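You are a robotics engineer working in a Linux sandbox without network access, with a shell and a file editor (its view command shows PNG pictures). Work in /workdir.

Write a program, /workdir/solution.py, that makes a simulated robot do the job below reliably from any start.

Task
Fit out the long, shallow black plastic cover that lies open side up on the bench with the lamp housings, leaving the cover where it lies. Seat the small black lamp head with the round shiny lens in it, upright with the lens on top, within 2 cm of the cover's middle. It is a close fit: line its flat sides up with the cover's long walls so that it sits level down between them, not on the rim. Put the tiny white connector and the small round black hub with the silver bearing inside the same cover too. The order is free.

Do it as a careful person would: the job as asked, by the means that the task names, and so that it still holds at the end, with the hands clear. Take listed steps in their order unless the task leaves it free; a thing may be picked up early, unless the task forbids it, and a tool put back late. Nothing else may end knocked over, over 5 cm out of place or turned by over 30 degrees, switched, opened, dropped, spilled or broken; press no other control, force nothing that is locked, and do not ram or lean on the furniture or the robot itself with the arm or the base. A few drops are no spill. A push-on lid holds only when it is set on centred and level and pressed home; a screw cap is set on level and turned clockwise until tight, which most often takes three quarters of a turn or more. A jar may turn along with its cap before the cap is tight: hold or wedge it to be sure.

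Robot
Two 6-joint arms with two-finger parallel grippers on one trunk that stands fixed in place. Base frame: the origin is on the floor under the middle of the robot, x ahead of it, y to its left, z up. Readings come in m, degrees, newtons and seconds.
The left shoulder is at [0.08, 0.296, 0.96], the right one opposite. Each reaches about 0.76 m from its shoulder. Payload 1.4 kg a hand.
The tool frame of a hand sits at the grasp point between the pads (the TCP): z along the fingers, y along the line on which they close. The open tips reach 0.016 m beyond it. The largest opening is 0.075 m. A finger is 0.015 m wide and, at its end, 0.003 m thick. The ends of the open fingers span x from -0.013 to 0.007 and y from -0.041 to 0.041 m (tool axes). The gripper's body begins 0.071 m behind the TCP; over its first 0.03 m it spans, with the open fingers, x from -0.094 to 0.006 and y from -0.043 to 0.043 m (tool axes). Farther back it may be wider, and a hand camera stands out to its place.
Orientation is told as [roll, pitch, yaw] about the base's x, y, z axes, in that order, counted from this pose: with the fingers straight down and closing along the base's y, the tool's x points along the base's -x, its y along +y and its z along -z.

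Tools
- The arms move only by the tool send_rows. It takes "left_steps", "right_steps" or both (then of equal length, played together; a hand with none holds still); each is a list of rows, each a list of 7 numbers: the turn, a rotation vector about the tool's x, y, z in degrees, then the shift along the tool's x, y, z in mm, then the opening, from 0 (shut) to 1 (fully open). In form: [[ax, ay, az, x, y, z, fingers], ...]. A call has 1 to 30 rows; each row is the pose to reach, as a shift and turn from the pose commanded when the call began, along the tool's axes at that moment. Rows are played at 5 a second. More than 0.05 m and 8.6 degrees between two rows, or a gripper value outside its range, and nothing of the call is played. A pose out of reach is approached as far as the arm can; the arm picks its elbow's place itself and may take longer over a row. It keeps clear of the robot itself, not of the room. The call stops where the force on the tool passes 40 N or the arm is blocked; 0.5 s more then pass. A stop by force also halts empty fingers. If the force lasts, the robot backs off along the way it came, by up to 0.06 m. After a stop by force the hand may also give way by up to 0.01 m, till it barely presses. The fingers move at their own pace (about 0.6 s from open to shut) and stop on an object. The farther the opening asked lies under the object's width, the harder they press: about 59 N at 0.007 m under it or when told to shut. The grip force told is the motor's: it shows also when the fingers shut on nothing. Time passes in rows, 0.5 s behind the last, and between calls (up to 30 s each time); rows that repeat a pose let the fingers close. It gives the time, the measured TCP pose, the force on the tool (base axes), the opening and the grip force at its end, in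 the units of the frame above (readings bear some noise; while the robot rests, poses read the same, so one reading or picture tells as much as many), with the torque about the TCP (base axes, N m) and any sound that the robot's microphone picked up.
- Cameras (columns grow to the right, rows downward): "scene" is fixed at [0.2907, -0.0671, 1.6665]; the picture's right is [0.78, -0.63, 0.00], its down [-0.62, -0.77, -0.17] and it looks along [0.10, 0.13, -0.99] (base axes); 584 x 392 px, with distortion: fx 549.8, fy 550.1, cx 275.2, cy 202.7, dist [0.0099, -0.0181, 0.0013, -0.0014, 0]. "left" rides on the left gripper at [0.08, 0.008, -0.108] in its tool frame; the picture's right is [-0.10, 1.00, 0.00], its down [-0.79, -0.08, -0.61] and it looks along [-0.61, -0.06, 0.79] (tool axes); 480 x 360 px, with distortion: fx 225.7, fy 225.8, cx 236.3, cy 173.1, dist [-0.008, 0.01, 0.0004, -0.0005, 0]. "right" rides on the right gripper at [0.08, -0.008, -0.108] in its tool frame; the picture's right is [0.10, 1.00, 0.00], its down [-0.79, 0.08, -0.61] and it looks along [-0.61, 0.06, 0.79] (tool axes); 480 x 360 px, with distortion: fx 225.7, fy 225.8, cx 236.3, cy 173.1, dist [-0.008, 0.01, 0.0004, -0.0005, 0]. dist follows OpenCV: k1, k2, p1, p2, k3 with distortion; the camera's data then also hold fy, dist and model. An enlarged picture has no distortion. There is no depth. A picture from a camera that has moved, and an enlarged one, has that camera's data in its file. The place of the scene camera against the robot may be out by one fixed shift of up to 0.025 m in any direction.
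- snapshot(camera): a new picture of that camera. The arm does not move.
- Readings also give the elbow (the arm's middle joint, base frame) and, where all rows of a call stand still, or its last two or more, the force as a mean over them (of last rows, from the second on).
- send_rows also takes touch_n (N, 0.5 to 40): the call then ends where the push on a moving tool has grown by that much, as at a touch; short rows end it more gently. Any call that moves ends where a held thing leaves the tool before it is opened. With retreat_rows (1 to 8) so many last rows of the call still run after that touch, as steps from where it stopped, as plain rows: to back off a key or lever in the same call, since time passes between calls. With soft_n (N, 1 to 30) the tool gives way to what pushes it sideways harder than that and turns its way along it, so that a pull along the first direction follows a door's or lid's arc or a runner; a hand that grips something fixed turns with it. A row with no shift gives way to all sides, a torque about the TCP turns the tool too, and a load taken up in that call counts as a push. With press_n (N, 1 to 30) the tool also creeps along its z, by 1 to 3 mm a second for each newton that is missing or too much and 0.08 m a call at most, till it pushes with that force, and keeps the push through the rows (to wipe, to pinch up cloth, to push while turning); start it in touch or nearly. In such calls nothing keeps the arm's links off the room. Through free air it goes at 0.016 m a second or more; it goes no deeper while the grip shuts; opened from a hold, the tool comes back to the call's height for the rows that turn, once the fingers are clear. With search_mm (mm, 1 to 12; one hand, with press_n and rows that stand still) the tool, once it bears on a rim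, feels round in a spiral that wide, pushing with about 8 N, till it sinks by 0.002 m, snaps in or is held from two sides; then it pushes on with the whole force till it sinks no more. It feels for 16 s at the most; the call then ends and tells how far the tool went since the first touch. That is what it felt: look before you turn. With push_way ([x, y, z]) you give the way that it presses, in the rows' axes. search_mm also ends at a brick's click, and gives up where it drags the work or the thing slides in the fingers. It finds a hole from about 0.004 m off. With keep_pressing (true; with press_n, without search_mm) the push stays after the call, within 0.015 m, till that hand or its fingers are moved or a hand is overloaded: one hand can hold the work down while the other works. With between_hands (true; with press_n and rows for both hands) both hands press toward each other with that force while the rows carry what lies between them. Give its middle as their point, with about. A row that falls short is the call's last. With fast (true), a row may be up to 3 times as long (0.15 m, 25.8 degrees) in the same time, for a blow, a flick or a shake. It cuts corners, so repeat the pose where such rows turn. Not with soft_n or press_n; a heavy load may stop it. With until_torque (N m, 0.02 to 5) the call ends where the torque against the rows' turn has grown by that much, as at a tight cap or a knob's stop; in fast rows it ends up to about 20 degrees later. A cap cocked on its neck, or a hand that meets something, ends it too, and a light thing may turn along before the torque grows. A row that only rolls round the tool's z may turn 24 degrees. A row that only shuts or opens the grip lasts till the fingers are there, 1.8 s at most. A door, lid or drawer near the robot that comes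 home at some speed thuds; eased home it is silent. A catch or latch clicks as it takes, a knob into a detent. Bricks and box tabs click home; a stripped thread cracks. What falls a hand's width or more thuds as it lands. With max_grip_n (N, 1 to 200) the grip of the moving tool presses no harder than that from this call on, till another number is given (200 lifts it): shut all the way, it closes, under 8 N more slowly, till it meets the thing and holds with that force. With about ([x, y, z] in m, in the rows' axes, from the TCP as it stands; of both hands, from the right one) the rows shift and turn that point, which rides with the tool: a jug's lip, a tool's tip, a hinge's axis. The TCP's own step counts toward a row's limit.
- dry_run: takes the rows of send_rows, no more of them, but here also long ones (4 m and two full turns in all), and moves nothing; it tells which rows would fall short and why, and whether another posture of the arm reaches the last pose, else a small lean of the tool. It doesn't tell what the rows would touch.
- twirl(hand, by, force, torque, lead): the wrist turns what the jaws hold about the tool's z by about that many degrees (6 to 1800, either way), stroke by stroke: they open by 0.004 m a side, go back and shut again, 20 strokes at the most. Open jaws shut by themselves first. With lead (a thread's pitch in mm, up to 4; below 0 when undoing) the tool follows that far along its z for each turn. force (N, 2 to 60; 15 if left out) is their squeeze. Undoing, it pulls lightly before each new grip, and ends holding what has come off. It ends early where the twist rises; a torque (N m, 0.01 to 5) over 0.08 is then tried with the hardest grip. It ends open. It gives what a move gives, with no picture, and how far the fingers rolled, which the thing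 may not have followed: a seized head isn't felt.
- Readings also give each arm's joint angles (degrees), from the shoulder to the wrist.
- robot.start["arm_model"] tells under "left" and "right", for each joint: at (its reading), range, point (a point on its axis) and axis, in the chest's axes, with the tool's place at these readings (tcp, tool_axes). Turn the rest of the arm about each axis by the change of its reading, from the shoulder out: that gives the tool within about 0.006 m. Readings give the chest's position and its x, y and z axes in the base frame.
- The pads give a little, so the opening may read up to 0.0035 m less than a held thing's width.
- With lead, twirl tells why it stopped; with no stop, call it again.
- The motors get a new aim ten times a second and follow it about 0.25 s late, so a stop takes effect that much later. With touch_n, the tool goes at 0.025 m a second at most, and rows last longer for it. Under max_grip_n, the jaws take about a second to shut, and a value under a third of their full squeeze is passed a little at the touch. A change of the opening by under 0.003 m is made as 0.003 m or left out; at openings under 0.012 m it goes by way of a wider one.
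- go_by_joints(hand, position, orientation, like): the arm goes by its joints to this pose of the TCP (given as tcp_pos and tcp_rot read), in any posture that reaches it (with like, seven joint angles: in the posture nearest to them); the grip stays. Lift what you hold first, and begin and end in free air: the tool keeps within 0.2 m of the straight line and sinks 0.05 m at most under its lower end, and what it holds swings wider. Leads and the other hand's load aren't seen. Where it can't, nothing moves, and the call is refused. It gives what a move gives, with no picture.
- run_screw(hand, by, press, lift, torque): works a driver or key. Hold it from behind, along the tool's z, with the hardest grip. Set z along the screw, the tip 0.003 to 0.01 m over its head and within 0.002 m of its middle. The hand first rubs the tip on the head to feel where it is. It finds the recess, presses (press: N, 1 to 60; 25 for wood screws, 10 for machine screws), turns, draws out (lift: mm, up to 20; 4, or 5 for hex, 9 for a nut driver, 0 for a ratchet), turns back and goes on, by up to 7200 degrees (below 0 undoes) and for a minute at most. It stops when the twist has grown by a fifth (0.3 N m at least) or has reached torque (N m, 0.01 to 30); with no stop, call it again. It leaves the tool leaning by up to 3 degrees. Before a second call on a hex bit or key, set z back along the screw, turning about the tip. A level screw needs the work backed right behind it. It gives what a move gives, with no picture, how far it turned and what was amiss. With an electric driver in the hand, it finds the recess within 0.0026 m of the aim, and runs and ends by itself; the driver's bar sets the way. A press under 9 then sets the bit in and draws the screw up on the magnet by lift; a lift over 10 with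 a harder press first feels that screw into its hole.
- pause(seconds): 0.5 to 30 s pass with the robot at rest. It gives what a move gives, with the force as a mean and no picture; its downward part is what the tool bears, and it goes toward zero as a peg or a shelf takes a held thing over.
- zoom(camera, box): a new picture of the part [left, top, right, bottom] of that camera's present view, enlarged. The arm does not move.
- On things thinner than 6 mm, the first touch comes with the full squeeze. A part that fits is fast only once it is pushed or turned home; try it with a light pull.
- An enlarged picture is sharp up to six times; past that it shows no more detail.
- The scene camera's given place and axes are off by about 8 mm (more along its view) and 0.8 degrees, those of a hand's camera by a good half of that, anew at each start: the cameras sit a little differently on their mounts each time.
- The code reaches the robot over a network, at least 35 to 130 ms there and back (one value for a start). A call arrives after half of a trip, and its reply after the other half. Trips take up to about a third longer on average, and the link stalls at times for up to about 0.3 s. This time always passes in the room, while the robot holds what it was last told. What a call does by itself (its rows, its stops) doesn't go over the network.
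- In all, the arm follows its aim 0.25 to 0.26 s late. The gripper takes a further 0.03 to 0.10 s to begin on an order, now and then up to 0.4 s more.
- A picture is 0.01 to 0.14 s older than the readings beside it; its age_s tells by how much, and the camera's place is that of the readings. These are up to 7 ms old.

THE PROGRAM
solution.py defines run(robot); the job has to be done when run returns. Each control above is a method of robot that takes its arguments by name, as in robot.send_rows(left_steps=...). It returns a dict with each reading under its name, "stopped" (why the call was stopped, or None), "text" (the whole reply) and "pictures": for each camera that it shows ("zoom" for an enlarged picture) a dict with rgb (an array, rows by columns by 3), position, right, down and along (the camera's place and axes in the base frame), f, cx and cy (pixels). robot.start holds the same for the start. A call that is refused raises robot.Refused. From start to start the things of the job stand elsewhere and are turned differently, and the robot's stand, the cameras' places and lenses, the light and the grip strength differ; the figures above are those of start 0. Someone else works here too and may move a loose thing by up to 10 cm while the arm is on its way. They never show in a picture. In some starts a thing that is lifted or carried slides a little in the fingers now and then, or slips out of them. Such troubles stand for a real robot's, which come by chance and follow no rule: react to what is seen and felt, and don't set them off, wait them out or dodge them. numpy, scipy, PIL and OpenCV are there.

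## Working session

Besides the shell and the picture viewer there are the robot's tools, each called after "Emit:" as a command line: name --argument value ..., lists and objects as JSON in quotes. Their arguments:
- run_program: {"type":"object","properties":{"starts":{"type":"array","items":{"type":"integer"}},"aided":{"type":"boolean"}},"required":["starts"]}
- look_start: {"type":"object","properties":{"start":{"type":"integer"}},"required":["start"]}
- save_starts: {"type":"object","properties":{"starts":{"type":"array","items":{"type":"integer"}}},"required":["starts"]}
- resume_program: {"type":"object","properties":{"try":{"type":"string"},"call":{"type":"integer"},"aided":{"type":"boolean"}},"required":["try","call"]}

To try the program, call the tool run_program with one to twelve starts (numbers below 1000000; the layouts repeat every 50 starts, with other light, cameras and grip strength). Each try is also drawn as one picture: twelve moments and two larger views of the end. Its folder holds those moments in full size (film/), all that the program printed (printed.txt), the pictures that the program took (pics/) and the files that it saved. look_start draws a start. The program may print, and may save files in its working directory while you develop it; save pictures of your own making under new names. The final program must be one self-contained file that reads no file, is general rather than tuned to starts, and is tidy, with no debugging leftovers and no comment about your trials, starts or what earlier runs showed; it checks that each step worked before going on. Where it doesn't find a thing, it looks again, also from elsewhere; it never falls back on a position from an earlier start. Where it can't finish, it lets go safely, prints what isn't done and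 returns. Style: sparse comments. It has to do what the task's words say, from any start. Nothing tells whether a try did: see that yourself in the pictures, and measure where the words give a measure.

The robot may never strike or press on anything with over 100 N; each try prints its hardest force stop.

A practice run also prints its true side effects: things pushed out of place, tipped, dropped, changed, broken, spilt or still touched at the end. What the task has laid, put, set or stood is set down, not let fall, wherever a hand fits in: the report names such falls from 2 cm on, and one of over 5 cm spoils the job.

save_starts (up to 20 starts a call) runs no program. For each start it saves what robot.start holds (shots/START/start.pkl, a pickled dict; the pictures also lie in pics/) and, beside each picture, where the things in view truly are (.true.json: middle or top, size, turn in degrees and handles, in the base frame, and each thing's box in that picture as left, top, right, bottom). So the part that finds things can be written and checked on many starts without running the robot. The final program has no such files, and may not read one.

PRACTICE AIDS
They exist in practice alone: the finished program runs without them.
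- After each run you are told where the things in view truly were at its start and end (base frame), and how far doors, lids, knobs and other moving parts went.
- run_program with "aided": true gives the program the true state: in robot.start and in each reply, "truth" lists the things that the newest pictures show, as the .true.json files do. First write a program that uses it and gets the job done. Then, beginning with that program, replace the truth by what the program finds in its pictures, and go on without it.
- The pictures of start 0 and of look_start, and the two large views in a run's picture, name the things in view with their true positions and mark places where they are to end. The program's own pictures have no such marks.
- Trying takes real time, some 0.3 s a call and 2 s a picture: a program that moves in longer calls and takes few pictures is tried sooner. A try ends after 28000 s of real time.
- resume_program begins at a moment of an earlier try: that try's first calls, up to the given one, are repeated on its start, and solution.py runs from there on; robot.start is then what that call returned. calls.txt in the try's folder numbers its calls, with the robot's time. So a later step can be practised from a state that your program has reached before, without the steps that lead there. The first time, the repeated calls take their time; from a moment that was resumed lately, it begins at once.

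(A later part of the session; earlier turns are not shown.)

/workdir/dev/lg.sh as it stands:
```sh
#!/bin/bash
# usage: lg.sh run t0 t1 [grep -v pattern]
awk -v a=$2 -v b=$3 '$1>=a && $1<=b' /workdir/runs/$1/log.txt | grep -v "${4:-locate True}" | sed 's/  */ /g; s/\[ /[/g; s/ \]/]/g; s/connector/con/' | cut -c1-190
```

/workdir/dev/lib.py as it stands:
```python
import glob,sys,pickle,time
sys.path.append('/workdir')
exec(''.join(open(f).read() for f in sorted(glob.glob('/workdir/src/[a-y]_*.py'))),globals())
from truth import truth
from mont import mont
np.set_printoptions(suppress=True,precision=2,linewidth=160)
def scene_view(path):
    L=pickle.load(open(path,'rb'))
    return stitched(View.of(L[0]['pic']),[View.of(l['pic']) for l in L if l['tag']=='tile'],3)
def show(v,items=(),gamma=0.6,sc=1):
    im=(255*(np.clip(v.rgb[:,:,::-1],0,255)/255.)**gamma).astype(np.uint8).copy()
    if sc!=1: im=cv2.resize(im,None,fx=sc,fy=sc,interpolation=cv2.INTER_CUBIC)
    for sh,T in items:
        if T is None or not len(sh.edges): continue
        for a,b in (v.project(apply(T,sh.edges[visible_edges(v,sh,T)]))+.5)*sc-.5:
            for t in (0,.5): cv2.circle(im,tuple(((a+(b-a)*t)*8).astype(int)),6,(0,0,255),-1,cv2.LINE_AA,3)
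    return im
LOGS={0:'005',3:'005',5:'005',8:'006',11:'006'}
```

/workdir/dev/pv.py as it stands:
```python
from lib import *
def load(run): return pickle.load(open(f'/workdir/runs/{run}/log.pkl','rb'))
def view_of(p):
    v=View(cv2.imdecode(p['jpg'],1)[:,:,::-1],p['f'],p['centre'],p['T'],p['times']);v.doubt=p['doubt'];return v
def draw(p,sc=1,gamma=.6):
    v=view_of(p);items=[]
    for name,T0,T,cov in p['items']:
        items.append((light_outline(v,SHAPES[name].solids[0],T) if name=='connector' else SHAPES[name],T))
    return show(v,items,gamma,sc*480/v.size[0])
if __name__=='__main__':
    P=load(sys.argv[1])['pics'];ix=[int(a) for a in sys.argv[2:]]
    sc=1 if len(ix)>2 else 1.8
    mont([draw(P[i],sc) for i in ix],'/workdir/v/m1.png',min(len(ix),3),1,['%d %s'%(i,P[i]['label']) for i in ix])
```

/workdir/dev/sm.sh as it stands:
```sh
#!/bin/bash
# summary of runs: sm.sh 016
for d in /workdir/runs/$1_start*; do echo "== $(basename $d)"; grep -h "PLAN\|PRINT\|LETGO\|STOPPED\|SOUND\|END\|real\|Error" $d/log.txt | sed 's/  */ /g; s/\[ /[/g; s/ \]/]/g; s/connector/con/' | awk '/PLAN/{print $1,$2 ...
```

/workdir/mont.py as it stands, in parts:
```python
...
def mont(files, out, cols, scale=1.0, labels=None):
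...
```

```bash
cd /workdir; dev/sm.sh 016
```

```text
== 016_start0
58.3 PLAN con right 0.6 r[0. -5. 117.4] None [521. -60. 751.5] 0.038
 103.3 STOPPED stopped in row 7 (right hand): the held thing left the tool; the commanded pose is now the measured one
 103.3 PRINT the con is not in the hand
111.8 PLAN con right 0.8 r[0. -15. 8.6] None [370.4 -59.9 750.4] 0.038
 164.3 LETGO con [137.7 235.7 -2.] r[-0.5 -4.9 -125.1]  yaw -3.0 tilt 0 z [-750. -744.]
214.7 PLAN hub right 3.0 r[0. -45. 15.3] cover [-44. 9. 13.] 0.038
 262.9 LETGO hub [-45.1 8.8 13.5] r[-0.1 -0.2 -124.9]  yaw 147.0 tilt 18 z [2. 38.] rel [-45.1 14.7 20.]
273.1 PLAN lamp left 1.9 r[0. -45. -8.9] cover [5.8 0. 13.] 0.038
 290.0 PRINT the lamp is not where it was
299.4 PLAN lamp left 1.9 r[0. -45. -9.2] cover [6.4 0. 13.] 0.038
 318.5 PRINT the lamp is not where it was
328.1 PLAN lamp left 1.9 r[0. -45. -9.] cover [6.9 -0. 13.] 0.038
 345.2 PRINT the lamp is not where it was
354.8 PLAN lamp left 1.9 r[0. -45. -7.9] cover [6.8 0. 13.] 0.038
 373.2 PRINT the lamp is not where it was
382.9 PLAN lamp left 2.0 r[0. -45. -8.4] cover [6.9 0. 13.] 0.038
 406.0 STOPPED stopped in row 4 (left hand): the held thing left the tool; the commanded pose is now the measured one
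 406.0 PRINT the lamp is not in the hand
414.4 PLAN lamp left 1.9 r[0. -45. -14.3] cover [6.8 0. 13.] 0.038
 433.3 PRINT the lamp is not where it was
442.8 PLAN lamp left 1.9 r[0. -45. -14.] cover [7. -0. 13.] 0.038
 510.7 PRINT the lamp does not go down into its place
 532.3 LETGO lamp [184.5 119.1 6.9] r[-2.1 0. -57.7]  yaw -105.0 tilt 0 z [0. 56.]
541.7 PLAN lamp left 2.1 r[0. -50. -15.] cover [5. -0. 13.] 0.038
 588.3 LETGO lamp [2.5 4. 13.2] r[-0.8 0.3 -90.7]  yaw -137.0 tilt 2 z [12. 70.] rel [1.3 4.3 41.]
 598.1 PRINT done
 598.1 END con  yaw -3.0 tilt 0 z [-750. -744.]
 598.1 END hub  yaw 147.0 tilt 17 z [2. 38.] rel [-49.3 14.6 20.]
 598.1 END lamp  yaw -137.0 tilt 2 z [12. 70.] rel [1.3 4.3 41.]
 598.1 real 732.4909088611603 calls 597
== 016_start13
57.4 PLAN con right 2.2 r[-0. -35. 47.2] None [490. -61.6 749.2] 0.038
 104.8 LETGO con [32.7 -136.6 1.9] r[0.1 14.9 -143.3]  yaw -91.0 tilt 0 z [0. 6.]
114.3 PLAN con right 6.5 r[0. -15. 87.8] cover [59.3 0.5 17.8] 0.038
 167.1 LETGO con [57.5 2.2 19.6] r[-0.4 -9.5 141.7]  yaw -166.0 tilt 0 z [17. 23.] rel [58. 2.1 20.]
175.7 PLAN con right 8.0 r[0.2 -22.9 14.2] cover [59.3 0.5 17.8] 0.038
 229.9 LETGO con [60. 0.7 17.4] r[-0. -10.1 141.8]  yaw -166.0 tilt 0 z [17. 23.] rel [59.4 2. 20.]
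238.6 PLAN con right 8.4 r[0.4 -23.6 14.5] cover [-50.9 19.1 15.8] 0.038
 293.0 LETGO con [-50.5 20. 14.3] r[0.1 -35.4 131.4]  yaw -166.0 tilt 0 z [4. 10.] rel [-49.3 16. 7.]
302.8 PLAN lamp right 1.9 r[0. -40. -12.9] cover [8. 0. 13.] 0.038
 326.7 STOPPED stopped in row 4 (right hand): the held thing left the tool; the commanded pose is now the measured one
 326.7 PRINT the lamp is not in the hand
335.9 PLAN lamp right 1.9 r[-0. -40. -12.9] cover [8. 0. 13.] 0.038
 385.0 LETGO lamp [8.2 -4.6 14.1] r[-0.6 -1.4 -89.2]  yaw -37.0 tilt 4 z [11. 71.] rel [9.2 -5.6 41.]
394.4 NO PLAN          
 394.4 PRINT not done: hub
 394.4 END con  yaw -165.0 tilt 0 z [4. 10.] rel [-49.8 16.3 7.]
 394.4 END hub  yaw -113.0 tilt 0 z [0. 22.]
 394.4 END lamp  yaw -37.0 tilt 4 z [11. 71.] rel [9.2 -5.6 41.]
 394.4 real 521.00967669487 calls 400
== 016_start2
59.9 PLAN con right 1.4 r[0. -5. -24.2] cover [-49. 16.3 4.] 0.038
 114.8 LETGO con [-49.8 16.7 3.7] r[0.1 9.5 87.2]  yaw 167.0 tilt 0 z [4. 10.] rel [-49.2 19.3 7.]
124.1 PLAN hub right 2.9 r[0. -45. 46.8] cover [-44. -9. 13.] 0.038
 178.8 PRINT the cover is not where it was
 201.0 LETGO hub [270.6 54.5 0.9] r[-0.3 -0.1 -81.9]  yaw 110.0 tilt 0 z [0. 22.]
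213.4 PLAN hub right 2.7 r[0. -50. 46.8] cover [-44. -9. 13.] 0.038
 239.2 PRINT the hub is not where it was
251.9 PLAN hub right 2.8 r[0. -50. 46.8] cover [-44. -9. 13.] 0.038
 273.5 PRINT the hub is not where it was
286.1 PLAN hub right 2.7 r[0. -50. 46.8] cover [-44. -9. 13.] 0.038
 309.2 PRINT the hub is not where it was
321.8 PLAN hub right 2.7 r[0. -50. 46.8] cover [-44. -9. 13.] 0.038
 344.9 PRINT the hub is not where it was
357.5 PLAN hub right 2.7 r[0. -50. 46.8] cover [-44. -9. 13.] 0.038
 380.0 PRINT the hub is not where it was
392.7 PLAN hub right 2.7 r[-0. -50. 46.8] cover [-44. -9. 13.] 0.038
 414.8 PRINT the hub is not where it was
427.4 PLAN hub right 2.8 r[-0. -50. 46.8] cover [-44. -9. 13.] 0.038
 448.6 PRINT the hub is not where it was
461.2 PLAN hub right 2.7 r[0. -50. 46.8] cover [-44. -9. 13.] 0.038
 482.6 PRINT the hub is not where it was
495.2 PLAN hub right 2.7 r[0. -50. 46.8] cover [-44. -9. 13.] 0.038
 515.7 PRINT the hub is not where it was
528.2 PLAN hub right 2.7 r[0. -50. 46.8] cover [-44. -9. 13.] 0.038
 554.2 PRINT the hub is not where it was
 566.8 PRINT not done: hub, lamp
 566.8 END con  yaw 175.0 tilt 0 z [4. 10.] rel [-50. 20. 7.]
 566.8 END hub  yaw 110.0 tilt 0 z [0. 22.]
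 566.8 END lamp  yaw -147.0 tilt 0 z [0. 56.]
 566.8 real 619.0781373977661 calls 491
== 016_start29
56.4 PLAN con left 2.7 r[-0. -15. -77.3] None [400.3 -0.3 750.4] 0.038
 104.6 LETGO con [130.4 -142.4 0.6] r[-0.3 4.8 -82.4]  yaw 139.0 tilt 0 z [0. 6.]
114.5 PLAN con left 5.3 r[0. -5. -40.] cover [-49.3 -15. 15.8] 0.038
 167.4 LETGO con [-49.9 -12.3 17.2] r[0.4 30.3 -82.]  yaw 139.0 tilt 0 z [4. 10.] rel [-49.2 -15.5 7.]
177.2 PLAN hub left 2.6 r[0. -50. -47.7] cover [-44. 9. 13.] 0.038
 221.5 LETGO hub [-43.7 9.8 13.5] r[-0.4 -0.6 128.6]  yaw 139.0 tilt 19 z [3. 39.] rel [-42.7 11.9 21.]
231.2 PLAN lamp right 1.1 r[0. -35. 36.3] cover [8.3 0. 13.] 0.038
 276.2 LETGO lamp [7.6 3.9 13.7] r[-0.6 1.1 179.6]  yaw -49.0 tilt 7 z [9. 72.] rel [6.7 6.1 41.]
 286.0 PRINT done
 286.0 END con  yaw 139.0 tilt 0 z [4. 10.] rel [-48.5 -16.1 7.]
 286.0 END hub  yaw 139.0 tilt 19 z [3. 39.] rel [-42.7 11.9 21.]
 286.0 END lamp  yaw -49.0 tilt 7 z [9. 72.] rel [6.7 6.1 41.]
 286.0 real 395.103862285614 calls 289
== 016_start3
58.9 PLAN con right 2.1 r[0. -10. -15.3] cover [-48.9 18.5 4.8] 0.038
 113.5 LETGO con [-48.3 17.9 9.2] r[-0.2 19.8 -94.3]  yaw 164.0 tilt 0 z [4. 10.] rel [-48.9 20. 7.]
122.9 PLAN hub left 1.2 r[0. -35. -63.] cover [-44. -9. 13.] 0.038
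 166.2 LETGO hub [-43.6 -7.4 13.4] r[0.2 -0.5 130.3]  yaw -165.0 tilt 17 z [2. 39.] rel [-41.7 -14.3 20.]
177.0 PLAN hub right 1.8 r[-25.1 -47.3 10.9] cover [-44. -9. 13.] 0.038
 237.7 LETGO hub [-45. -7.5 15.9] r[0.1 -0.9 129.6]  yaw -164.0 tilt 17 z [2. 39.] rel [-44.2 -12.9 20.]
246.9 PLAN lamp right 0.7 r[0. -25. 41.6] cover [5.5 0. 13.] 0.038
 284.4 PRINT the cover is not where it was
 303.4 LETGO lamp [-74.1 -195.5 -1.] r[-0.1 0.4 147.6]  yaw -139.0 tilt 0 z [0. 56.]
313.2 PLAN lamp right 0.8 r[0. -25. 41.3] cover [6. 0. 13.] 0.038
 360.3 LETGO lamp [3.9 -4.8 13.] r[1.4 -0.4 -179.2]  yaw -105.0 tilt 6 z [10. 72.] rel [2.8 -6.5 41.]
369.3 PLAN lamp right 0.7 r[-7.6 -19.5 77.1] cover [5.8 0. 13.] 0.038
 405.7 LETGO lamp [5.9 -5.3 13.4] r[1.8 -0.2 -179.3]  yaw -105.0 tilt 6 z [10. 71.] rel [4.7 -6. 41.]
414.8 PLAN lamp right 0.7 r[-4.7 -20.4 76.1] cover [5.8 0. 13.] 0.038
 455.9 LETGO lamp [6.8 -5.2 13.5] r[1.9 -0.2 -179.4]  yaw -105.0 tilt 6 z [10. 72.] rel [6.6 -5.5 41.]
464.8 PLAN lamp right 0.7 r[-5.5 -19.7 76.7] cover [5.8 0. 13.] 0.038
 501.9 LETGO lamp [5.9 -3.7 13.6] r[1.8 -0.3 -179.9]  yaw -105.0 tilt 6 z [10. 71.] rel [5.7 -5.7 41.]
510.7 PLAN lamp right 0.8 r[-7.5 -19.8 77.5] cover [5.7 -0. 13.] 0.038
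 553.6 LETGO lamp [4.9 -3.8 14.3] r[1.5 -0.5 -179.2]  yaw -105.0 tilt 5 z [10. 71.] rel [4.7 -6. 41.]
562.7 PLAN lamp right 0.9 r[-7.4 -25.1 76.7] cover [5.8 0. 13.] 0.038
 586.5 PRINT the cover is not where it was
 597.2 LETGO lamp [4.7 -2.7 12.9] r[-6.4 0.8 179.2]  yaw -106.0 tilt 11 z [8. 73.] rel [3.2 -7.4 40.]
606.2 PLAN lamp right 0.8 r[-10.6 -24.9 77.4] cover [5.7 0. 13.] 0.038
 630.1 PRINT the cover is not where it was
 641.3 LETGO lamp [2.3 -3.2 13.2] r[-9. 0.8 179.]  yaw -106.0 tilt 12 z [7. 73.] rel [1. -7. 40.]
650.4 PLAN lamp right 0.8 r[-11. -24.3 79.] cover [4.4 -0. 13.] 0.038
 678.2 PRINT the cover is not where it was
 691.2 LETGO lamp [-1.8 -2.4 34.8] r[-10.1 -0.3 179.6]  yaw -107.0 tilt 13 z [7. 74.] rel [0. -7.3 40.]
 700.2 PRINT not done: lamp
 700.2 END con  yaw 163.0 tilt 0 z [4. 10.] rel [-47.5 20.7 7.]
 700.2 END hub  yaw -165.0 tilt 17 z [2. 39.] rel [-48.1 -13.8 20.]
 700.2 END lamp  yaw -106.0 tilt 15 z [6. 74.] rel [0.3 -8.2 40.]
 700.2 real 1058.6016726493835 calls 837
== 016_start31
56.5 PLAN con left 3.6 r[-0. -40. -11.9] None [487.8 60.5 749.2] 0.038
 101.7 LETGO con [168.9 -47. 1.2] r[0.1 -20.3 -5.6]  yaw 167.0 tilt 0 z [0. 6.]
110.8 PLAN con left 6.0 r[-0. -10. -13.2] cover [58.5 1.1 19.2] 0.038
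 157.8 LETGO con [55.4 2.2 21.1] r[1.1 26.6 -36.2]  yaw 137.0 tilt 0 z [17. 23.] rel [59.5 -0.8 20.]
167.4 PLAN hub left 0.5 r[0. -20. -2.3] None [400. 30. 750.] 0.038
 211.1 LETGO hub [253.1 -3. -0.1] r[-0.1 -0. 137.2]  yaw 24.0 tilt 0 z [0. 22.]
220.6 PLAN hub right 7.3 r[0. -50. -0.9] cover [-44. 9. 13.] 0.074
 258.3 PRINT the cover is not where it was
 279.1 LETGO hub [251.9 -4.7 -0.7] r[0.1 0.2 137.9]  yaw 24.0 tilt 0 z [0. 22.]
289.9 PLAN hub right 6.8 r[-0. -50. 89.2] cover [-44. 9. 13.] 0.038
 330.6 PRINT the cover is not where it was
 349.8 LETGO hub [250.2 -13.7 -0.5] r[0.1 -0.3 138.]  yaw 25.0 tilt 0 z [0. 22.]
396.5 PLAN hub left 7.0 r[0. -35. -53.3] cover [60. -0. 17.] 0.038
 452.6 PRINT the hub does not go down into its place
 471.2 LETGO hub [252.7 -7.1 0.2] r[-0.1 -0.3 137.9]  yaw 24.0 tilt 0 z [0. 22.]
518.9 PLAN hub left 7.0 r[-0. -35. -53.3] cover [60. 0. 17.] 0.038
 578.0 PRINT the hub does not go down into its place
 596.9 LETGO hub [254.5 -7.2 -0.] r[-0. -0.2 137.8]  yaw 23.0 tilt 0 z [0. 22.]
606.4 PLAN hub right 7.2 r[0. -50. -0.8] cover [-44. 9. 13.] 0.074
 642.7 PRINT the cover is not where it was
 662.5 LETGO hub [251.5 -5.8 1.4] r[1.1 0.8 138.8]  yaw 23.0 tilt 0 z [0. 22.]
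673.1 PLAN hub right 5.7 r[-0. -50. 89.2] cover [-44. 9. 13.] 0.038
 718.1 LETGO hub [-42.9 9.7 13.2] r[-0.1 -0.2 73.3]  yaw -39.0 tilt 18 z [2. 39.] rel [-45. 13.6 21.]
728.6 PLAN lamp left 3.0 r[0. -50. -63.2] cover [8.9 0. 13.] 0.038
 755.7 PRINT the left hand does not get to its place
765.2 PLAN lamp left 3.1 r[0. -50. -63.3] cover [8.9 0. 13.] 0.038
 803.6 LETGO lamp [8.4 -3.3 12.8] r[0.1 -1.9 -89.2]  yaw -95.0 tilt 5 z [10. 71.] rel [4.7 -5.5 41.]
 813.2 PRINT done
 813.2 END con  yaw 129.0 tilt 0 z [4. 10.] rel [31.2 16.9 7.]
 813.2 END hub  yaw -40.0 tilt 17 z [2. 39.] rel [-45. 13.6 20.]
 813.2 END lamp  yaw -95.0 tilt 5 z [10. 71.] rel [4.7 -5.5 41.]
 813.2 real 1088.9675831794739 calls 879
== 016_start4
58.0 PLAN con right 5.2 r[-0. -25. 52.2] cover [-49. -17.5 2.7] 0.038
 116.6 LETGO con [-47.4 -17.1 3.6] r[4.1 0.5 -177.9]  yaw 57.0 tilt 17 z [5. 16.] rel [-48.1 -16.4 10.]
166.3 PLAN hub left 2.6 r[0. -45. -24.3] cover [-44. -9. 13.] 0.038
 209.2 LETGO hub [-44.2 -9.4 13.] r[0.1 0.1 145.5]  yaw 43.0 tilt 18 z [3. 38.] rel [-46.4 -13.9 20.]
259.5 PLAN lamp right 0.7 r[0. -20. 35.9] cover [4.4 -0. 13.] 0.038
 306.9 LETGO lamp [4.3 -4.5 12.8] r[1.7 -0.7 -179.1]  yaw -145.0 tilt 8 z [9. 72.] rel [4.6 -5.7 41.]
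354.3 PLAN lamp right 0.8 r[-8.7 -20.1 38.2] cover [5. -0. 13.] 0.038
 389.4 LETGO lamp [4.8 -4.5 13.2] r[1.4 0.1 180.]  yaw -145.0 tilt 7 z [9. 72.] rel [4. -6.5 41.]
436.8 PLAN lamp right 0.8 r[-7.8 -19.5 37.1] cover [5. 0. 13.] 0.038
 471.9 LETGO lamp [4.4 -3.7 12.8] r[1.1 0.4 -179.6]  yaw -144.0 tilt 7 z [9. 72.] rel [4.5 -5.7 41.]
519.4 PLAN lamp right 0.8 r[-9.2 -20. 38.4] cover [5. 0. 13.] 0.038
 554.7 LETGO lamp [3.5 3.7 13.2] r[-0.4 0.6 179.7]  yaw -145.0 tilt 8 z [9. 72.] rel [1.8 6.1 41.]
603.2 PLAN lamp right 3.6 r[8.1 -24.3 31.8] cover [4.8 0. 13.] 0.074
 645.3 LETGO lamp [4.3 -4.4 12.7] r[1.4 0.1 -179.2]  yaw -144.0 tilt 6 z [10. 71.] rel [3.7 -5.1 41.]
694.0 PLAN lamp right 3.7 r[-7. -25. 38.7] cover [5.2 -0. 13.] 0.074
 735.8 LETGO lamp [3.9 -4.4 12.] r[1.6 -0.4 -179.1]  yaw -144.0 tilt 5 z [10. 71.] rel [4.5 -5.7 41.]
781.0 NO PLAN          
 781.0 PRINT not done: con
 781.0 END con  yaw 176.0 tilt 0 z [-750. -744.]
 781.0 END hub  yaw 44.0 tilt 17 z [3. 38.] rel [-45.6 -15.1 20.]
 781.0 END lamp  yaw -144.0 tilt 5 z [10. 71.] rel [4.5 -5.7 41.]
 781.0 real 941.4288017749786 calls 745
== 016_start8
57.3 PLAN con right 2.1 r[0. -5. -12.] cover [-48.6 -18.6 5.4] 0.038
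 108.8 LETGO con [-48.5 -19.9 10.9] r[-0.2 -25.6 -76.5]  yaw -51.0 tilt 0 z [4. 10.] rel [-48.7 -17. 7.]
118.5 PLAN hub right 1.1 r[0. -30. 76.8] cover [-44. 9. 13.] 0.038
 152.1 PRINT the cover is not where it was
 171.4 LETGO hub [2.1 205.3 0.4] r[-0. 0.2 -24.6]  yaw 26.0 tilt 0 z [0. 22.]
182.8 PLAN hub right 1.0 r[0. -30. 16.8] cover [-44. 9. 13.] 0.038
 219.9 PRINT the cover is not where it was
 238.5 LETGO hub [3. 205.3 -0.1] r[-0.1 -0.1 -24.9]  yaw 26.0 tilt 0 z [0. 22.]
249.9 PLAN hub right 1.0 r[0. -30. 16.8] cover [-44. 9. 13.] 0.038
 296.6 LETGO hub [-41.5 8.9 13.4] r[-0.4 -0.3 45.2]  yaw 98.0 tilt 18 z [2. 38.] rel [-42. 14.1 20.]
306.1 PLAN lamp right 1.1 r[0. -25. 37.1] cover [9.8 0. 13.] 0.038
 351.7 LETGO lamp [10.8 -4.2 14.4] r[-0.2 -0. -0.5]  yaw -156.0 tilt 5 z [10. 71.] rel [10.6 -5.8 41.]
 361.0 PRINT done
 361.0 END con  yaw -52.0 tilt 0 z [4. 10.] rel [-48.4 -17.8 7.]
 361.0 END hub  yaw 98.0 tilt 18 z [2. 38.] rel [-41.8 14.2 20.]
 361.0 END lamp  yaw -156.0 tilt 5 z [10. 71.] rel [10.6 -5.8 41.]
 361.0 real 482.8388125896454 calls 373
```

```bash
cd /workdir; for r in 8 2 3 31; do echo == $r; grep -B3 "PRINT the cover is not" runs/016_start$r/log.txt | grep "fit\|locate" | sed 's/  */ /g; s/\[ /[/g; s/ \]/]/g' | cut -c1-170; done; echo; grep -h "fit #[0-9]* cover" runs/016_*/log.txt | awk '{print $5}' | sort | uniq -c | awk '{printf "%s:%s ",$2,$1}'
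```

```text
== 8
 152.1 locate True -1 shift [-0.1 -0. 0.1] turn [-0. -0. -0.] sd [0.2 0.2 0.2 0.4 0.3 0.4]
 152.1 fit #48 cover 0.48 [527.8 -74.7 0.3] r[0. -0.1 24.8] moved [-0.4 0.6 0.3] | true [528. -82.] yaw 25.0 tilt 0 z [0. 22.]
 152.1 fit #49 cover 0.50 [528.5 -73.9 0.2] r[0.2 0.1 23.5] moved [0.3 1.4 0.2] | true [528. -82.] yaw 25.0 tilt 0 z [0. 22.]
 219.9 locate True -1 shift [-0.1 0. 0.1] turn [0.2 -0. 0.1] sd [0.2 0.2 0.2 0.4 0.4 0.4]
 219.9 fit #84 cover 0.50 [527.5 -74.8 0.4] r[0.1 -0. 24.8] moved [-0.7 0.5 0.4] | true [528. -82.] yaw 25.0 tilt 0 z [0. 22.]
 219.9 fit #85 cover 0.50 [528.7 -73.6 -0.2] r[-0. 0.1 23.5] moved [0.4 1.7 -0.2] | true [528. -82.] yaw 25.0 tilt 0 z [0. 22.]
== 2
 178.8 locate True -1 shift [0.4 -1.1 -0.2] turn [-0. 0. -0.4] sd [0.2 0.3 0.2 0.4 0.4 0.4]
 178.8 fit #63 cover 0.39 [520.1 -102. -0.7] r[0.2 0.7 82.3] moved [-0.5 0. -0.7] | true [518. -106.] yaw 90.0 tilt 0 z [0. 22.]
 178.8 fit #64 cover 0.39 [522.7 -102.8 -0.5] r[0.4 0.4 84.3] moved [2.1 -0.8 -0.5] | true [518. -106.] yaw 90.0 tilt 0 z [0. 22.]
== 3
 284.4 locate True -1 shift [0.1 -0.4 -0.] turn [-0. 0. -0.1] sd [0.2 0.2 0.2 0.5 0.4 0.5]
 284.4 fit #135 cover 0.48 [522.6 -104.8 -0.6] r[-0.1 -0.1 -104.5] moved [-1. 0.2 -0.6] | true [518. -105.] yaw -105.0 tilt 0 z [0. 22.]
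 284.4 fit #136 cover 0.48 [522.3 -105. -0.3] r[-0.1 -0.1 -104.1] moved [-1.3 0. -0.3] | true [518. -105.] yaw -105.0 tilt 0 z [0. 22.]
 586.5 locate True -1 shift [-0.1 0. -0.] turn [0. -0. -0.] sd [0.2 0.2 0.2 0.4 0.4 0.5]
 586.5 fit #338 cover 0.50 [514.5 -102.8 -0.6] r[-0.1 -0.1 -104.9] moved [-0.7 0.1 -0.6] | true [510. -103.] yaw -106.0 tilt 0 z [0. 22.]
 586.5 fit #339 cover 0.50 [514.5 -102.8 -0.6] r[-0. -0.1 -104.9] moved [-0.8 0.1 -0.6] | true [510. -103.] yaw -106.0 tilt 0 z [0. 22.]
 630.1 locate True -1 shift [0. 0. -0.] turn [0. -0. -0.] sd [0.2 0.2 0.2 0.4 0.4 0.4]
 630.1 fit #362 cover 0.49 [513.6 -103. -0.6] r[-0.1 -0.1 -105.2] moved [-1.5 -0. -0.6] | true [509. -103.] yaw -106.0 tilt 0 z [0. 22.]
 630.1 fit #363 cover 0.49 [513.1 -103. -0.3] r[0. 0. -104.6] moved [-2.1 -0. -0.3] | true [509. -103.] yaw -106.0 tilt 0 z [0. 22.]
 678.2 locate True -1 shift [-0.3 -0.4 1.3] turn [0. -0. -0.3] sd [0.2 0.2 0.2 0.4 0.4 0.5]
 678.2 fit #391 cover 0.49 [513.5 -102.5 -0.6] r[-0.1 -0. -105.] moved [-0.8 0.6 -0.6] | true [509. -103.] yaw -106.0 tilt 0 z [0. 22.]
 678.2 fit #392 cover 0.49 [513.4 -102.5 -0.6] r[-0. -0.1 -104.9] moved [-0.9 0.6 -0.6] | true [509. -103.] yaw -106.0 tilt 0 z [0. 22.]
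== 31
 258.3 locate False 89 shift [0. 0. 0.] turn [0. 0. 0.] sd [0.7 0.8 0.7 3.9 4.1 3.1]
 258.3 fit #90 cover 0.29 [648. -14.4 0.6] r[0.3 -0.9 170.5] moved [-1. -3.8 0.6] | true [637. -9.] yaw 173.0 tilt 0 z [0. 22.]
 258.3 fit #91 cover 0.30 [647.4 -13.3 -0.3] r[-0.4 -0.5 169.1] moved [-1.5 -2.7 -0.3] | true [637. -9.] yaw 173.0 tilt 0 z [0. 22.]
 330.6 locate False 131 shift [0. 0. 0.] turn [0. 0. 0.] sd [0.4 0.6 0.4 2.1 1.9 1.8]
 330.6 fit #132 cover 0.27 [646.6 -11.2 0.3] r[-0.7 1.3 171.4] moved [-2.3 -0.5 0.3] | true [637. -9.] yaw 173.0 tilt 0 z [0. 22.]
 330.6 fit #133 cover 0.28 [646.5 -11.2 0.4] r[-0.8 1.3 171.1] moved [-2.5 -0.6 0.4] | true [637. -9.] yaw 173.0 tilt 0 z [0. 22.]
 642.7 locate False 323 shift [0. 0. 0.] turn [0. 0. 0.] sd [0.7 0.7 0.7 3.9 4.1 3.1]
 642.7 fit #324 cover 0.23 [648.4 -15.3 1.1] r[-0.1 -0.6 170.4] moved [-0.6 -4.5 1.1] | true [638. -10.] yaw 173.0 tilt 0 z [0. 22.]
 642.7 fit #325 cover 0.25 [644. -16.2 2.8] r[-0.3 -0.3 169.6] moved [-5. -5.3 2.8] | true [638. -10.] yaw 173.0 tilt 0 z [0. 22.]

0.23:1 0.25:1 0.27:1 0.28:1 0.29:2 0.30:1 0.31:1 0.35:1 0.39:2 0.48:3 0.49:6 0.50:9 0.51:4 0.52:1 0.53:1 0.54:3 0.55:6 0.56:5 0.57:6 0.58:3 0.59:4 0.60:4 0.61:8 0.62:4 0.63:8 0.64:7 0.65:8 0.66:7 0.67:7 0.68:7 0.69:12 0.70:4 0.71:6 0.72:3 0.73:12 0.74:8 0.75:6 0.76:4 0.77:3 0.78:8 0.79:4 0.80:6 0.81:8 0.82:12 0.83:10 0.84:1 0.85:11 0.86:2 0.87:8 0.88:6 0.89:5 0.90:7 0.91:1 
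```

```bash
cd /workdir/dev; cat > pv2.py <<'EOF'
from pv import *
# pv2.py run:idx ...
ims=[];lab=[]
for a in sys.argv[1:]:
    r,i=a.split(':');p=load(r)['pics'][int(i)];ims.append(draw(p,1 if len(sys.argv)>5 else 1.5));lab.append('%s %s %s'%(r[4:],i,p['label']))
mont(ims,'/workdir/v/m1.png',3 if len(ims)>4 else 2,1,lab)
EOF
python pv2.py 016_start8:48 016_start2:63 016_start3:135 016_start3:338 016_start31:90 016_start31:132
```

```text
(no output)
```

View /workdir/v/m1.png

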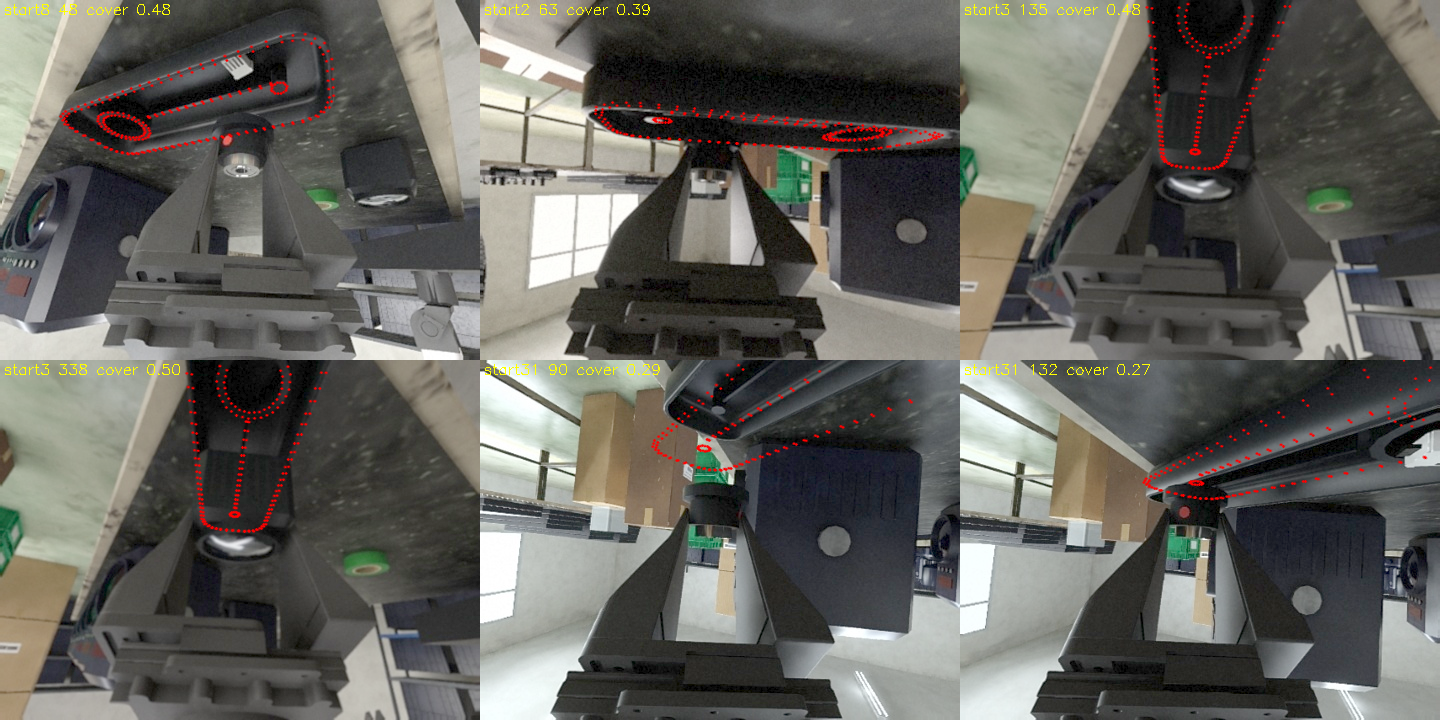

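```bash
cd /workdir; dev/lg.sh 016_start31 240 259 "XXX"; echo; dev/lg.sh 016_start2 160 179 "XXX"
```

```text
 241.4 move #224 r [389.7 29.6 26.9] r[0. -50. -0.9] miss [-0.1 0.1 0.5] [-0. 0.1 -0.1] open 51.9 F [0.3, -0.6, 1.3]
 241.4 locate True -1 shift [0. -0.1 -0.2] turn [0. 0.1 -0.] sd [0.2 0.2 0.2 0.3 0.4 0.4]
 241.4 fit #75 hub 0.51 [399.9 29.6 -0.8] r[-0.1 0.2 -51.3] moved [-0.6 -0.9 -0.8] | true [388. 25.] yaw 24.0 tilt 0 z [0. 22.]
 244.6 jaws 0 0.0294 27.7
 244.6 locate True -1 shift [0. 0.1 -0.5] turn [0. 0.1 -0.1] sd [0.2 0.2 0.2 0.3 0.4 0.4]
 244.6 fit #76 hub 0.47 [400.1 28.6 -0.4] r[0. -0.2 -51.3] moved [0.2 -0.3 0.3] | true [388. 24.] yaw 24.0 tilt 0 z [0. 22.]
 244.6 fit #77 hub 0.48 [399. 28.7 -0.3] r[0. -0.2 -51.3] moved [-1. -0.2 0.4] | true [388. 24.] yaw 24.0 tilt 0 z [0. 22.]
 244.6 grip [13.8 0. 24.8] in cover [252.1 -2.1 -0.7] r[0. -0.2 137.2]
 247.2 move #230 r [389.8 29.8 100.5] r[-0. -50. -0.9] miss [1.1 1.9 1.1] [0.3 -0.2 0.] open 29.4 F [1.0, 1.0, -2.2]
 247.2 locate True -1 shift [-1.1 -0. -0.1] turn [-0. 0. 0.1] sd [0.2 0.2 0.2 0.4 0.5 0.5]
 247.2 fit #78 hub 0.52 [400.2 31.8 75.4] r[0.3 0.1 -51.1] moved [0.1 -0.3 0.4] | true [388. 28.] yaw 24.0 tilt 0 z [76. 98.]
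 247.2 fit #79 hub 0.52 [400.2 31.8 75.4] r[0.3 0.1 -51.1] moved [0.1 -0.3 0.4] | true [388. 28.] yaw 24.0 tilt 0 z [76. 98.]
 247.2 grip [13.8 0. 24.8] in cover [252.5 -5.2 75.] r[0.3 0.1 137.4]
 250.0 move #233 r [462.9 15. 100.5] r[0. -50. 5.2] miss [-1.5 -0.6 -1.4] [-0.5 0.4 -0.1] open 29.4 F [-3.1, -2.6, -0.1]
 250.0 locate True -1 shift [-1.3 -1.5 1.7] turn [-0.5 -0.4 0.2] sd [0.2 0.2 0.2 0.5 0.4 0.5]
 250.0 fit #80 hub 0.52 [470.2 12.9 75.4] r[-0.7 -0.7 -45.1] moved [-0.1 -0.8 0.4] | true [459. 11.] yaw 30.0 tilt 1 z [75. 98.]
 250.0 fit #81 hub 0.53 [469.9 12.7 75.4] r[-0.7 -0.7 -45.1] moved [-0.4 -1. 0.4] | true [459. 11.] yaw 30.0 tilt 1 z [75. 98.]
 250.0 grip [13.8 0. 24.8] in cover [180.3 2.5 75.1] r[-0.7 -0.7 143.4]
 252.7 move #236 r [536.1 0.3 100.5] r[0. -50. 11.3] miss [-1. -0.3 -2.7] [-0.2 0.1 -0.2] open 29.4 F [-4.8, -3.5, 0.6]
 252.7 locate True -1 shift [-0.2 -3.1 0.8] turn [-0.5 -0.3 -0.] sd [0.2 0.2 0.2 0.5 0.4 0.5]
 252.7 fit #82 hub 0.39 [545.3 -1.8 72.7] r[-0.4 -0.6 -39.4] moved [0.3 -0.1 0.2] | true [534. -3.] yaw 36.0 tilt 1 z [73. 95.] rel [103. 6.6 84.]
 252.7 fit #83 hub 0.41 [546.9 -2.1 72.7] r[-0.4 -0.6 -39.4] moved [1.9 -0.4 0.2] | true [534. -3.] yaw 36.0 tilt 1 z [73. 95.] rel [103. 6.6 84.]
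 252.7 grip [13.8 0. 24.8] in cover [104.1 6.6 72.5] r[-0.4 -0.6 149.1]
 255.5 move #239 r [608.9 -14.9 100.5] r[0. -50. 17.4] miss [0.6 -0.9 0.] [0.2 -0.4 -0.2] open 29.4 F [-6.3, -3.7, -0.9]
 255.5 locate True -1 shift [-0.2 -2. -0.5] turn [-0.7 -0.3 -0.1] sd [0.2 0.2 0.2 0.4 0.4 0.5]
 255.5 fit #84 hub 0.47 [619.8 -15.8 73.8] r[-0. -0.8 -33.3] moved [0.4 -0.4 0.2] | true [608. -15.] yaw 42.0 tilt 1 z [74. 96.] rel [28.1 9.5 85.]
 255.5 fit #85 hub 0.48 [620.2 -15.7 73.8] r[-0. -0.8 -33.3] moved [0.7 -0.3 0.2] | true [608. -15.] yaw 42.0 tilt 1 z [74. 96.] rel [28.1 9.5 85.]
 255.5 grip [13.8 0. 24.8] in cover [28.5 9.1 73.7] r[-0. -0.8 155.2]
 258.3 move #242 r [681.8 -30.1 100.5] r[0. -50. 23.5] miss [-5.3 -2.3 -16.7] [-1.1 2. 0.1] open 29.4 F [9.3, 3.8, -0.8]
 258.3 locate False 86 shift [0. 0. 0.] turn [0. 0. 0.] sd [0.7 0.8 0.7 3.9 4.1 3.1]
 258.3 fit #87 hub 0.38 [684.7 -28.4 57.4] r[-1.9 1.3 -26.9] moved [-0.1 0.4 0.5] | true [689. -23.] yaw 48.0 tilt 2 z [85. 109.] rel [-53.3 7.6 97.]
 258.3 fit #88 hub 0.45 [683.4 -27.9 57.8] r[-1.9 1.3 -26.9] moved [-1.5 0.9 0.9] | true [689. -23.] yaw 48.0 tilt 2 z [85. 109.] rel [-53.3 7.6 97.]
 258.3 grip [13.8 0. 24.8] in cover [-38.2 12.7 56.9] r[-1.9 1.3 161.6]
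 258.3 locate False 89 shift [0. 0. 0.] turn [0. 0. 0.] sd [0.7 0.8 0.7 3.9 4.1 3.1]
 258.3 fit #90 cover 0.29 [648. -14.4 0.6] r[0.3 -0.9 170.5] moved [-1. -3.8 0.6] | true [637. -9.] yaw 173.0 tilt 0 z [0. 22.]
 258.3 fit #91 cover 0.30 [647.4 -13.3 -0.3] r[-0.4 -0.5 169.1] moved [-1.5 -2.7 -0.3] | true [637. -9.] yaw 173.0 tilt 0 z [0. 22.]
 258.3 PRINT the cover is not where it was

 160.3 move #130 r [560.9 11.7 60.] r[0. -45. 25.] miss [-0.7 0.2 -0.3] [-0.2 -0.3 0.] open 26.7 F [4.9, 3.1, -2.2]
 160.3 locate True -1 shift [-0.7 0.1 0.8] turn [0.2 -0.1 0.1] sd [0.2 0.2 0.2 0.4 0.6 0.8]
 160.3 fit #42 hub 0.61 [573.4 17.6 38.4] r[0.1 -0.3 -21.6] moved [-0.1 0.3 -0.6] | true [581. 22.] yaw 88.0 tilt 1 z [38. 61.]
 160.3 fit #43 hub 0.60 [573.9 17.7 38.3] r[0.1 -0.3 -21.6] moved [0.4 0.4 -0.8] | true [581. 22.] yaw 88.0 tilt 1 z [38. 61.]
 160.3 grip [5. -1.4 26.] in cover [125.5 -36.3 39.] r[0.1 -0.3 -103.8]
 163.3 move #133 r [534.4 -67.3 60.] r[0. -45. 14.2] miss [-0.5 0.8 0.5] [-0.1 -0. 0.3] open 26.7 F [3.8, 1.8, -1.5]
 163.3 locate True -1 shift [-1.4 -0.5 2.9] turn [0.1 0.1 0.1] sd [0.4 0.4 0.2 0.6 0.9 0.9]
 163.3 fit #44 hub 0.59 [547.9 -63.8 41.] r[0. 0.1 -32.2] moved [0.7 0.5 -0.2] | true [556. -60.] yaw 77.0 tilt 1 z [39. 62.] rel [46.3 -27.8 50.]
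 163.3 fit #45 hub 0.67 [549.8 -63.1 40.7] r[0. 0.1 -32.2] moved [2.7 1.2 -0.4] | true [556. -60.] yaw 77.0 tilt 1 z [39. 62.] rel [46.3 -27.8 50.]
 163.3 grip [5. -1.4 26.] in cover [40.9 -21.2 41.1] r[0. 0.1 -114.4]
 166.3 move #136 r [508.6 -146.3 60.] r[-0. -45. 3.3] miss [-0.6 -0.3 0.] [0.1 -0.3 0.2] open 26.7 F [3.7, 2.1, -2.0]
 166.3 locate True -1 shift [0.7 0.7 1.4] turn [0.7 0.6 -0.1] sd [0.2 0.4 0.2 0.8 0.5 0.7]
 166.3 fit #46 hub 0.40 [523.7 -146.6 37.9] r[0.3 0.8 -43.4] moved [0.6 -0.6 -0.1] | true [533. -144.] yaw 66.0 tilt 1 z [37. 60.] rel [-40.1 -16.7 49.]
 166.3 fit #47 hub 0.55 [523.8 -149.5 40.1] r[0.3 0.8 -43.4] moved [0.6 -3.4 2.] | true [533. -144.] yaw 66.0 tilt 1 z [37. 60.] rel [-40.1 -16.7 49.]
 166.3 grip [3.2 -4.9 24.9] in cover [-46.6 -9.7 40.1] r[0.3 0.8 -125.6]
 166.3 locate True -1 shift [-1.2 0.2 0.2] turn [-0.3 -0.3 -0.1] sd [0.2 0.3 0.2 0.6 0.4 0.6]
 166.3 fit #48 cover 0.75 [520.9 -102.3 0.] r[0.1 0.1 82.] moved [0.4 -0.2 0.] | true [522. -102.] yaw 82.0 tilt 0 z [0. 22.]
 166.3 fit #49 hub 0.59 [522.8 -149.4 41.] r[0.4 0.4 -43.4] moved [0. -0. 0.1] | true [533. -144.] yaw 66.0 tilt 1 z [37. 60.] rel [-40.1 -16.7 49.]
 166.3 fit #50 hub 0.60 [522.6 -149.5 41.] r[0.4 0.4 -43.4] moved [-0.2 -0.1 0.] | true [533. -144.] yaw 66.0 tilt 1 z [37. 60.] rel [-40.1 -16.7 49.]
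 166.3 grip [3.2 -4.9 24.9] in cover [-46.6 -8.4 40.9] r[0.4 0.4 -125.5]
 169.1 trim [0.9 2.5 -8.9]
 169.1 locate True -1 shift [0.3 -0.3 -0.1] turn [-0.1 0. -0.1] sd [0.2 0.3 0.2 0.7 0.4 0.7]
 169.1 fit #51 cover 0.75 [520.7 -102.3 0.] r[0.2 -0.1 82.2] moved [0.2 -0.3 0.] | true [522. -102.] yaw 82.0 tilt 0 z [0. 22.]
 169.1 fit #52 hub 0.62 [523.6 -148.8 41.4] r[0.8 0.5 -43.7] moved [0.1 0.2 -0.2] | true [533. -143.] yaw 66.0 tilt 2 z [38. 61.] rel [-39.1 -16.6 49.]
 169.1 fit #53 hub 0.62 [523.9 -148.8 41.4] r[0.8 0.5 -43.7] moved [0.4 0.2 -0.2] | true [533. -143.] yaw 66.0 tilt 2 z [38. 61.] rel [-39.1 -16.6 49.]
 169.1 grip [3.2 -4.9 24.9] in cover [-46. -9.1 41.6] r[0.8 0.5 -126.]
 171.1 trim [0.1 2. -9.6]
 171.1 locate True -1 shift [-0. -0. -0.1] turn [0.1 -0. -0.2] sd [0.2 0.3 0.2 0.6 0.4 0.6]
 171.1 fit #54 cover 0.76 [520.8 -102.2 0.1] r[0.1 -0.1 82.2] moved [0.2 -0.1 0.1] | true [522. -102.] yaw 82.0 tilt 0 z [0. 22.]
 171.1 fit #55 hub 0.58 [524.4 -148. 41.9] r[1.4 0.6 -43.4] moved [0.3 -1. -0.5] | true [534. -141.] yaw 66.0 tilt 2 z [38. 62.] rel [-37. -17.3 50.]
 171.1 fit #56 hub 0.59 [524.5 -148. 41.7] r[1.4 0.6 -43.4] moved [0.3 -1. -0.6] | true [534. -141.] yaw 66.0 tilt 2 z [38. 62.] rel [-37. -17.3 50.]
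 171.1 grip [3.2 -4.9 24.9] in cover [-44. -9.5 42.3] r[1.4 0.6 -125.6]
 174.1 move #147 r [508. -143.5 36.8] r[2. -45.6 2.] miss [2.9 1.3 6.5] [0.4 -1. 0.] open 26.7 F [-2.5, -0.7, 4.1]
 174.1 locate True -1 shift [1.5 -0.3 0.2] turn [0.2 -0.1 0.1] sd [0.2 0.3 0.2 0.4 0.4 0.4]
 174.1 fit #57 cover 0.58 [520.8 -101.5 -0.3] r[0.3 -0. 82.3] moved [0.2 0.5 -0.3] | true [522. -102.] yaw 82.0 tilt 0 z [0. 22.]
 174.1 fit #58 hub 0.44 [528.1 -146.5 23.7] r[2.7 0.1 -43.3] moved [-0.3 -0.9 -0.8] | true [537. -140.] yaw 66.0 tilt 3 z [20. 46.] rel [-35.5 -20.1 33.]
 174.1 fit #59 hub 0.45 [529.7 -143.5 22.2] r[2.7 0.1 -43.3] moved [1.4 2.1 -2.4] | true [537. -140.] yaw 66.0 tilt 3 z [20. 46.] rel [-35.5 -20.1 33.]
 174.1 grip [3.2 -4.9 24.9] in cover [-42.4 -13.4 24.6] r[2.7 0.1 -125.5]
 176.1 trim [-4.6 -1. -11.6]
 176.1 locate True -1 shift [-0. 0. 0.1] turn [0. -0.1 -0.] sd [0.2 0.2 0.2 0.4 0.4 0.4]
 176.1 fit #60 cover 0.57 [520.8 -101.9 0.1] r[0.1 -0.1 82.2] moved [0.3 0.2 0.1] | true [522. -102.] yaw 82.0 tilt 0 z [0. 22.]
 176.1 fit #61 hub 0.43 [527.8 -146.5 24.] r[2.8 -0.1 -43.4] moved [-0.4 -0.9 -0.7] | true [537. -140.] yaw 66.0 tilt 4 z [20. 46.] rel [-35.5 -20.1 33.]
 176.1 fit #62 hub 0.47 [529.1 -143.8 22.3] r[2.8 -0.1 -43.4] moved [0.9 1.9 -2.4] | true [537. -140.] yaw 66.0 tilt 4 z [20. 46.] rel [-35.5 -20.1 33.]
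 176.1 grip [3.2 -4.9 24.9] in cover [-42.2 -13.3 24.7] r[2.8 -0.1 -125.6]
 178.8 move #153 r [507.4 -143.5 30.9] r[2.7 -47.1 1.5] miss [8.2 3.4 12.5] [0.8 -2.3 -0.2] open 26.7 F [-0.9, 0.4, 4.7]
 178.8 locate True -1 shift [0.4 -1.1 -0.2] turn [-0. 0. -0.4] sd [0.2 0.3 0.2 0.4 0.4 0.4]
 178.8 fit #63 cover 0.39 [520.1 -102. -0.7] r[0.2 0.7 82.3] moved [-0.5 0. -0.7] | true [518. -106.] yaw 90.0 tilt 0 z [0. 22.]
 178.8 fit #64 cover 0.39 [522.7 -102.8 -0.5] r[0.4 0.4 84.3] moved [2.1 -0.8 -0.5] | true [518. -106.] yaw 90.0 tilt 0 z [0. 22.]
 178.8 PRINT the cover is not where it was
```

```bash
cd /workdir; dev/lg.sh 016_start2 135 158 "locate True"; grep -n "25[5-9]\.[0-9] s" runs/016_start31/calls.txt; ls runs/016_start31/pics | wc -l
```

```text
 135.8 jaws 0.052000000000000005 0.0517 0.1
 139.9 move #106 r [480.6 147.5 127.6] r[0. -45. 46.8] miss [1.2 -1.8 1.5] [0. 0. -0.3] open 51.7 F [-0.4, -0.9, 0.8]
 139.9 fit #31 hub 0.80 [504.1 175.4 0.3] r[0.1 -0. 0.] moved [-1.3 1.4 0.3] | true [506. 175.] yaw 112.0 tilt 0 z [0. 22.]
 142.8 move #109 r [498.1 168.7 59.6] r[0. -45. 46.8] miss [-1.8 -0.2 -0.4] [-0.4 0.1 0.1] open 51.7 F [-3.3, -3.0, 2.1]
 142.8 fit #32 hub 0.80 [504.3 175. 0.2] r[0. -0.1 0.] moved [-1.2 1. 0.2] | true [506. 175.] yaw 112.0 tilt 0 z [0. 22.]
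 144.7 trim [-0.7 3.9 1.4]
 144.7 fit #33 hub 0.80 [504.1 174.8 0.3] r[0. -0.1 0.] moved [-1.4 0.8 0.3] | true [506. 175.] yaw 112.0 tilt 0 z [0. 22.]
 146.8 move #115 r [498.1 168.3 27.6] r[0. -45. 46.8] miss [-0.1 1.1 0.9] [0.1 0.4 0.2] open 51.7 F [-1.3, -2.0, 1.4]
 146.8 fit #34 hub 0.61 [502.6 173.5 0.8] r[0.2 -0.2 0.] moved [-2.8 -0.5 0.8] | true [506. 175.] yaw 112.0 tilt 0 z [0. 22.]
 148.6 trim [-1.6 -1.7 -0.5]
 148.6 fit #35 hub 0.58 [503.1 173.4 0.6] r[0.2 -0.1 0.] moved [-2.4 -0.6 0.6] | true [506. 175.] yaw 112.0 tilt 0 z [0. 22.]
 152.0 jaws 0 0.0269 27.9
 152.0 fit #36 hub 0.49 [503. 174. 1.5] r[-0.4 0.6 -0.1] moved [0.1 0.5 0.9] | true [512. 181.] yaw 110.0 tilt 0 z [0. 22.]
 152.0 fit #37 hub 0.55 [506.8 175.6 1.2] r[-0.4 0.6 -0.1] moved [3.9 2.1 0.5] | true [512. 181.] yaw 110.0 tilt 0 z [0. 22.]
 152.0 grip [5. -1.4 26.] in cover [273.2 51.3 1.2] r[-0.4 0.6 -82.3]
 154.2 move #124 r [491.9 163.5 60.] r[0. -45. 46.8] miss [-0.7 -1.3 -4.] [-0.4 0.5 0.] open 26.9 F [1.6, 1.5, -1.3]
 154.2 fit #38 hub 0.41 [501.6 172.2 34.3] r[-0.4 0.5 0.] moved [0.3 -0.2 0.9] | true [507. 178.] yaw 110.0 tilt 0 z [32. 54.]
 154.2 fit #39 hub 0.43 [502. 173.4 34.7] r[-0.4 0.5 0.] moved [0.7 1. 1.4] | true [507. 178.] yaw 110.0 tilt 0 z [32. 54.]
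 154.2 grip [5. -1.4 26.] in cover [269.3 56.3 33.4] r[-0.4 0.5 -82.2]
 157.1 move #127 r [526.2 87.5 60.] r[0. -45. 35.9] miss [1.1 -2.7 -0.9] [-0.4 0.4 0.] open 26.7 F [5.1, 4.5, -1.7]
 157.1 fit #40 hub 0.70 [536.8 95.6 38.1] r[-0.4 0.4 -10.5] moved [-0.3 0.3 -0.8] | true [544. 100.] yaw 99.0 tilt 0 z [38. 60.]
 157.1 fit #41 hub 0.69 [536.9 95.8 37.9] r[-0.4 0.4 -10.5] moved [-0.3 0.5 -1.] | true [544. 100.] yaw 99.0 tilt 0 z [38. 60.]
 157.1 grip [5. -1.4 26.] in cover [197.8 10.3 38.9] r[-0.4 0.4 -92.7]
239:239 255.5 s send_rows
240:240 255.5 s snapshot
241:241 256.1 s zoom
242:242 258.3 s send_rows
243:243 258.3 s snapshot
244:244 258.6 s zoom
245:245 258.8 s snapshot
1144
```

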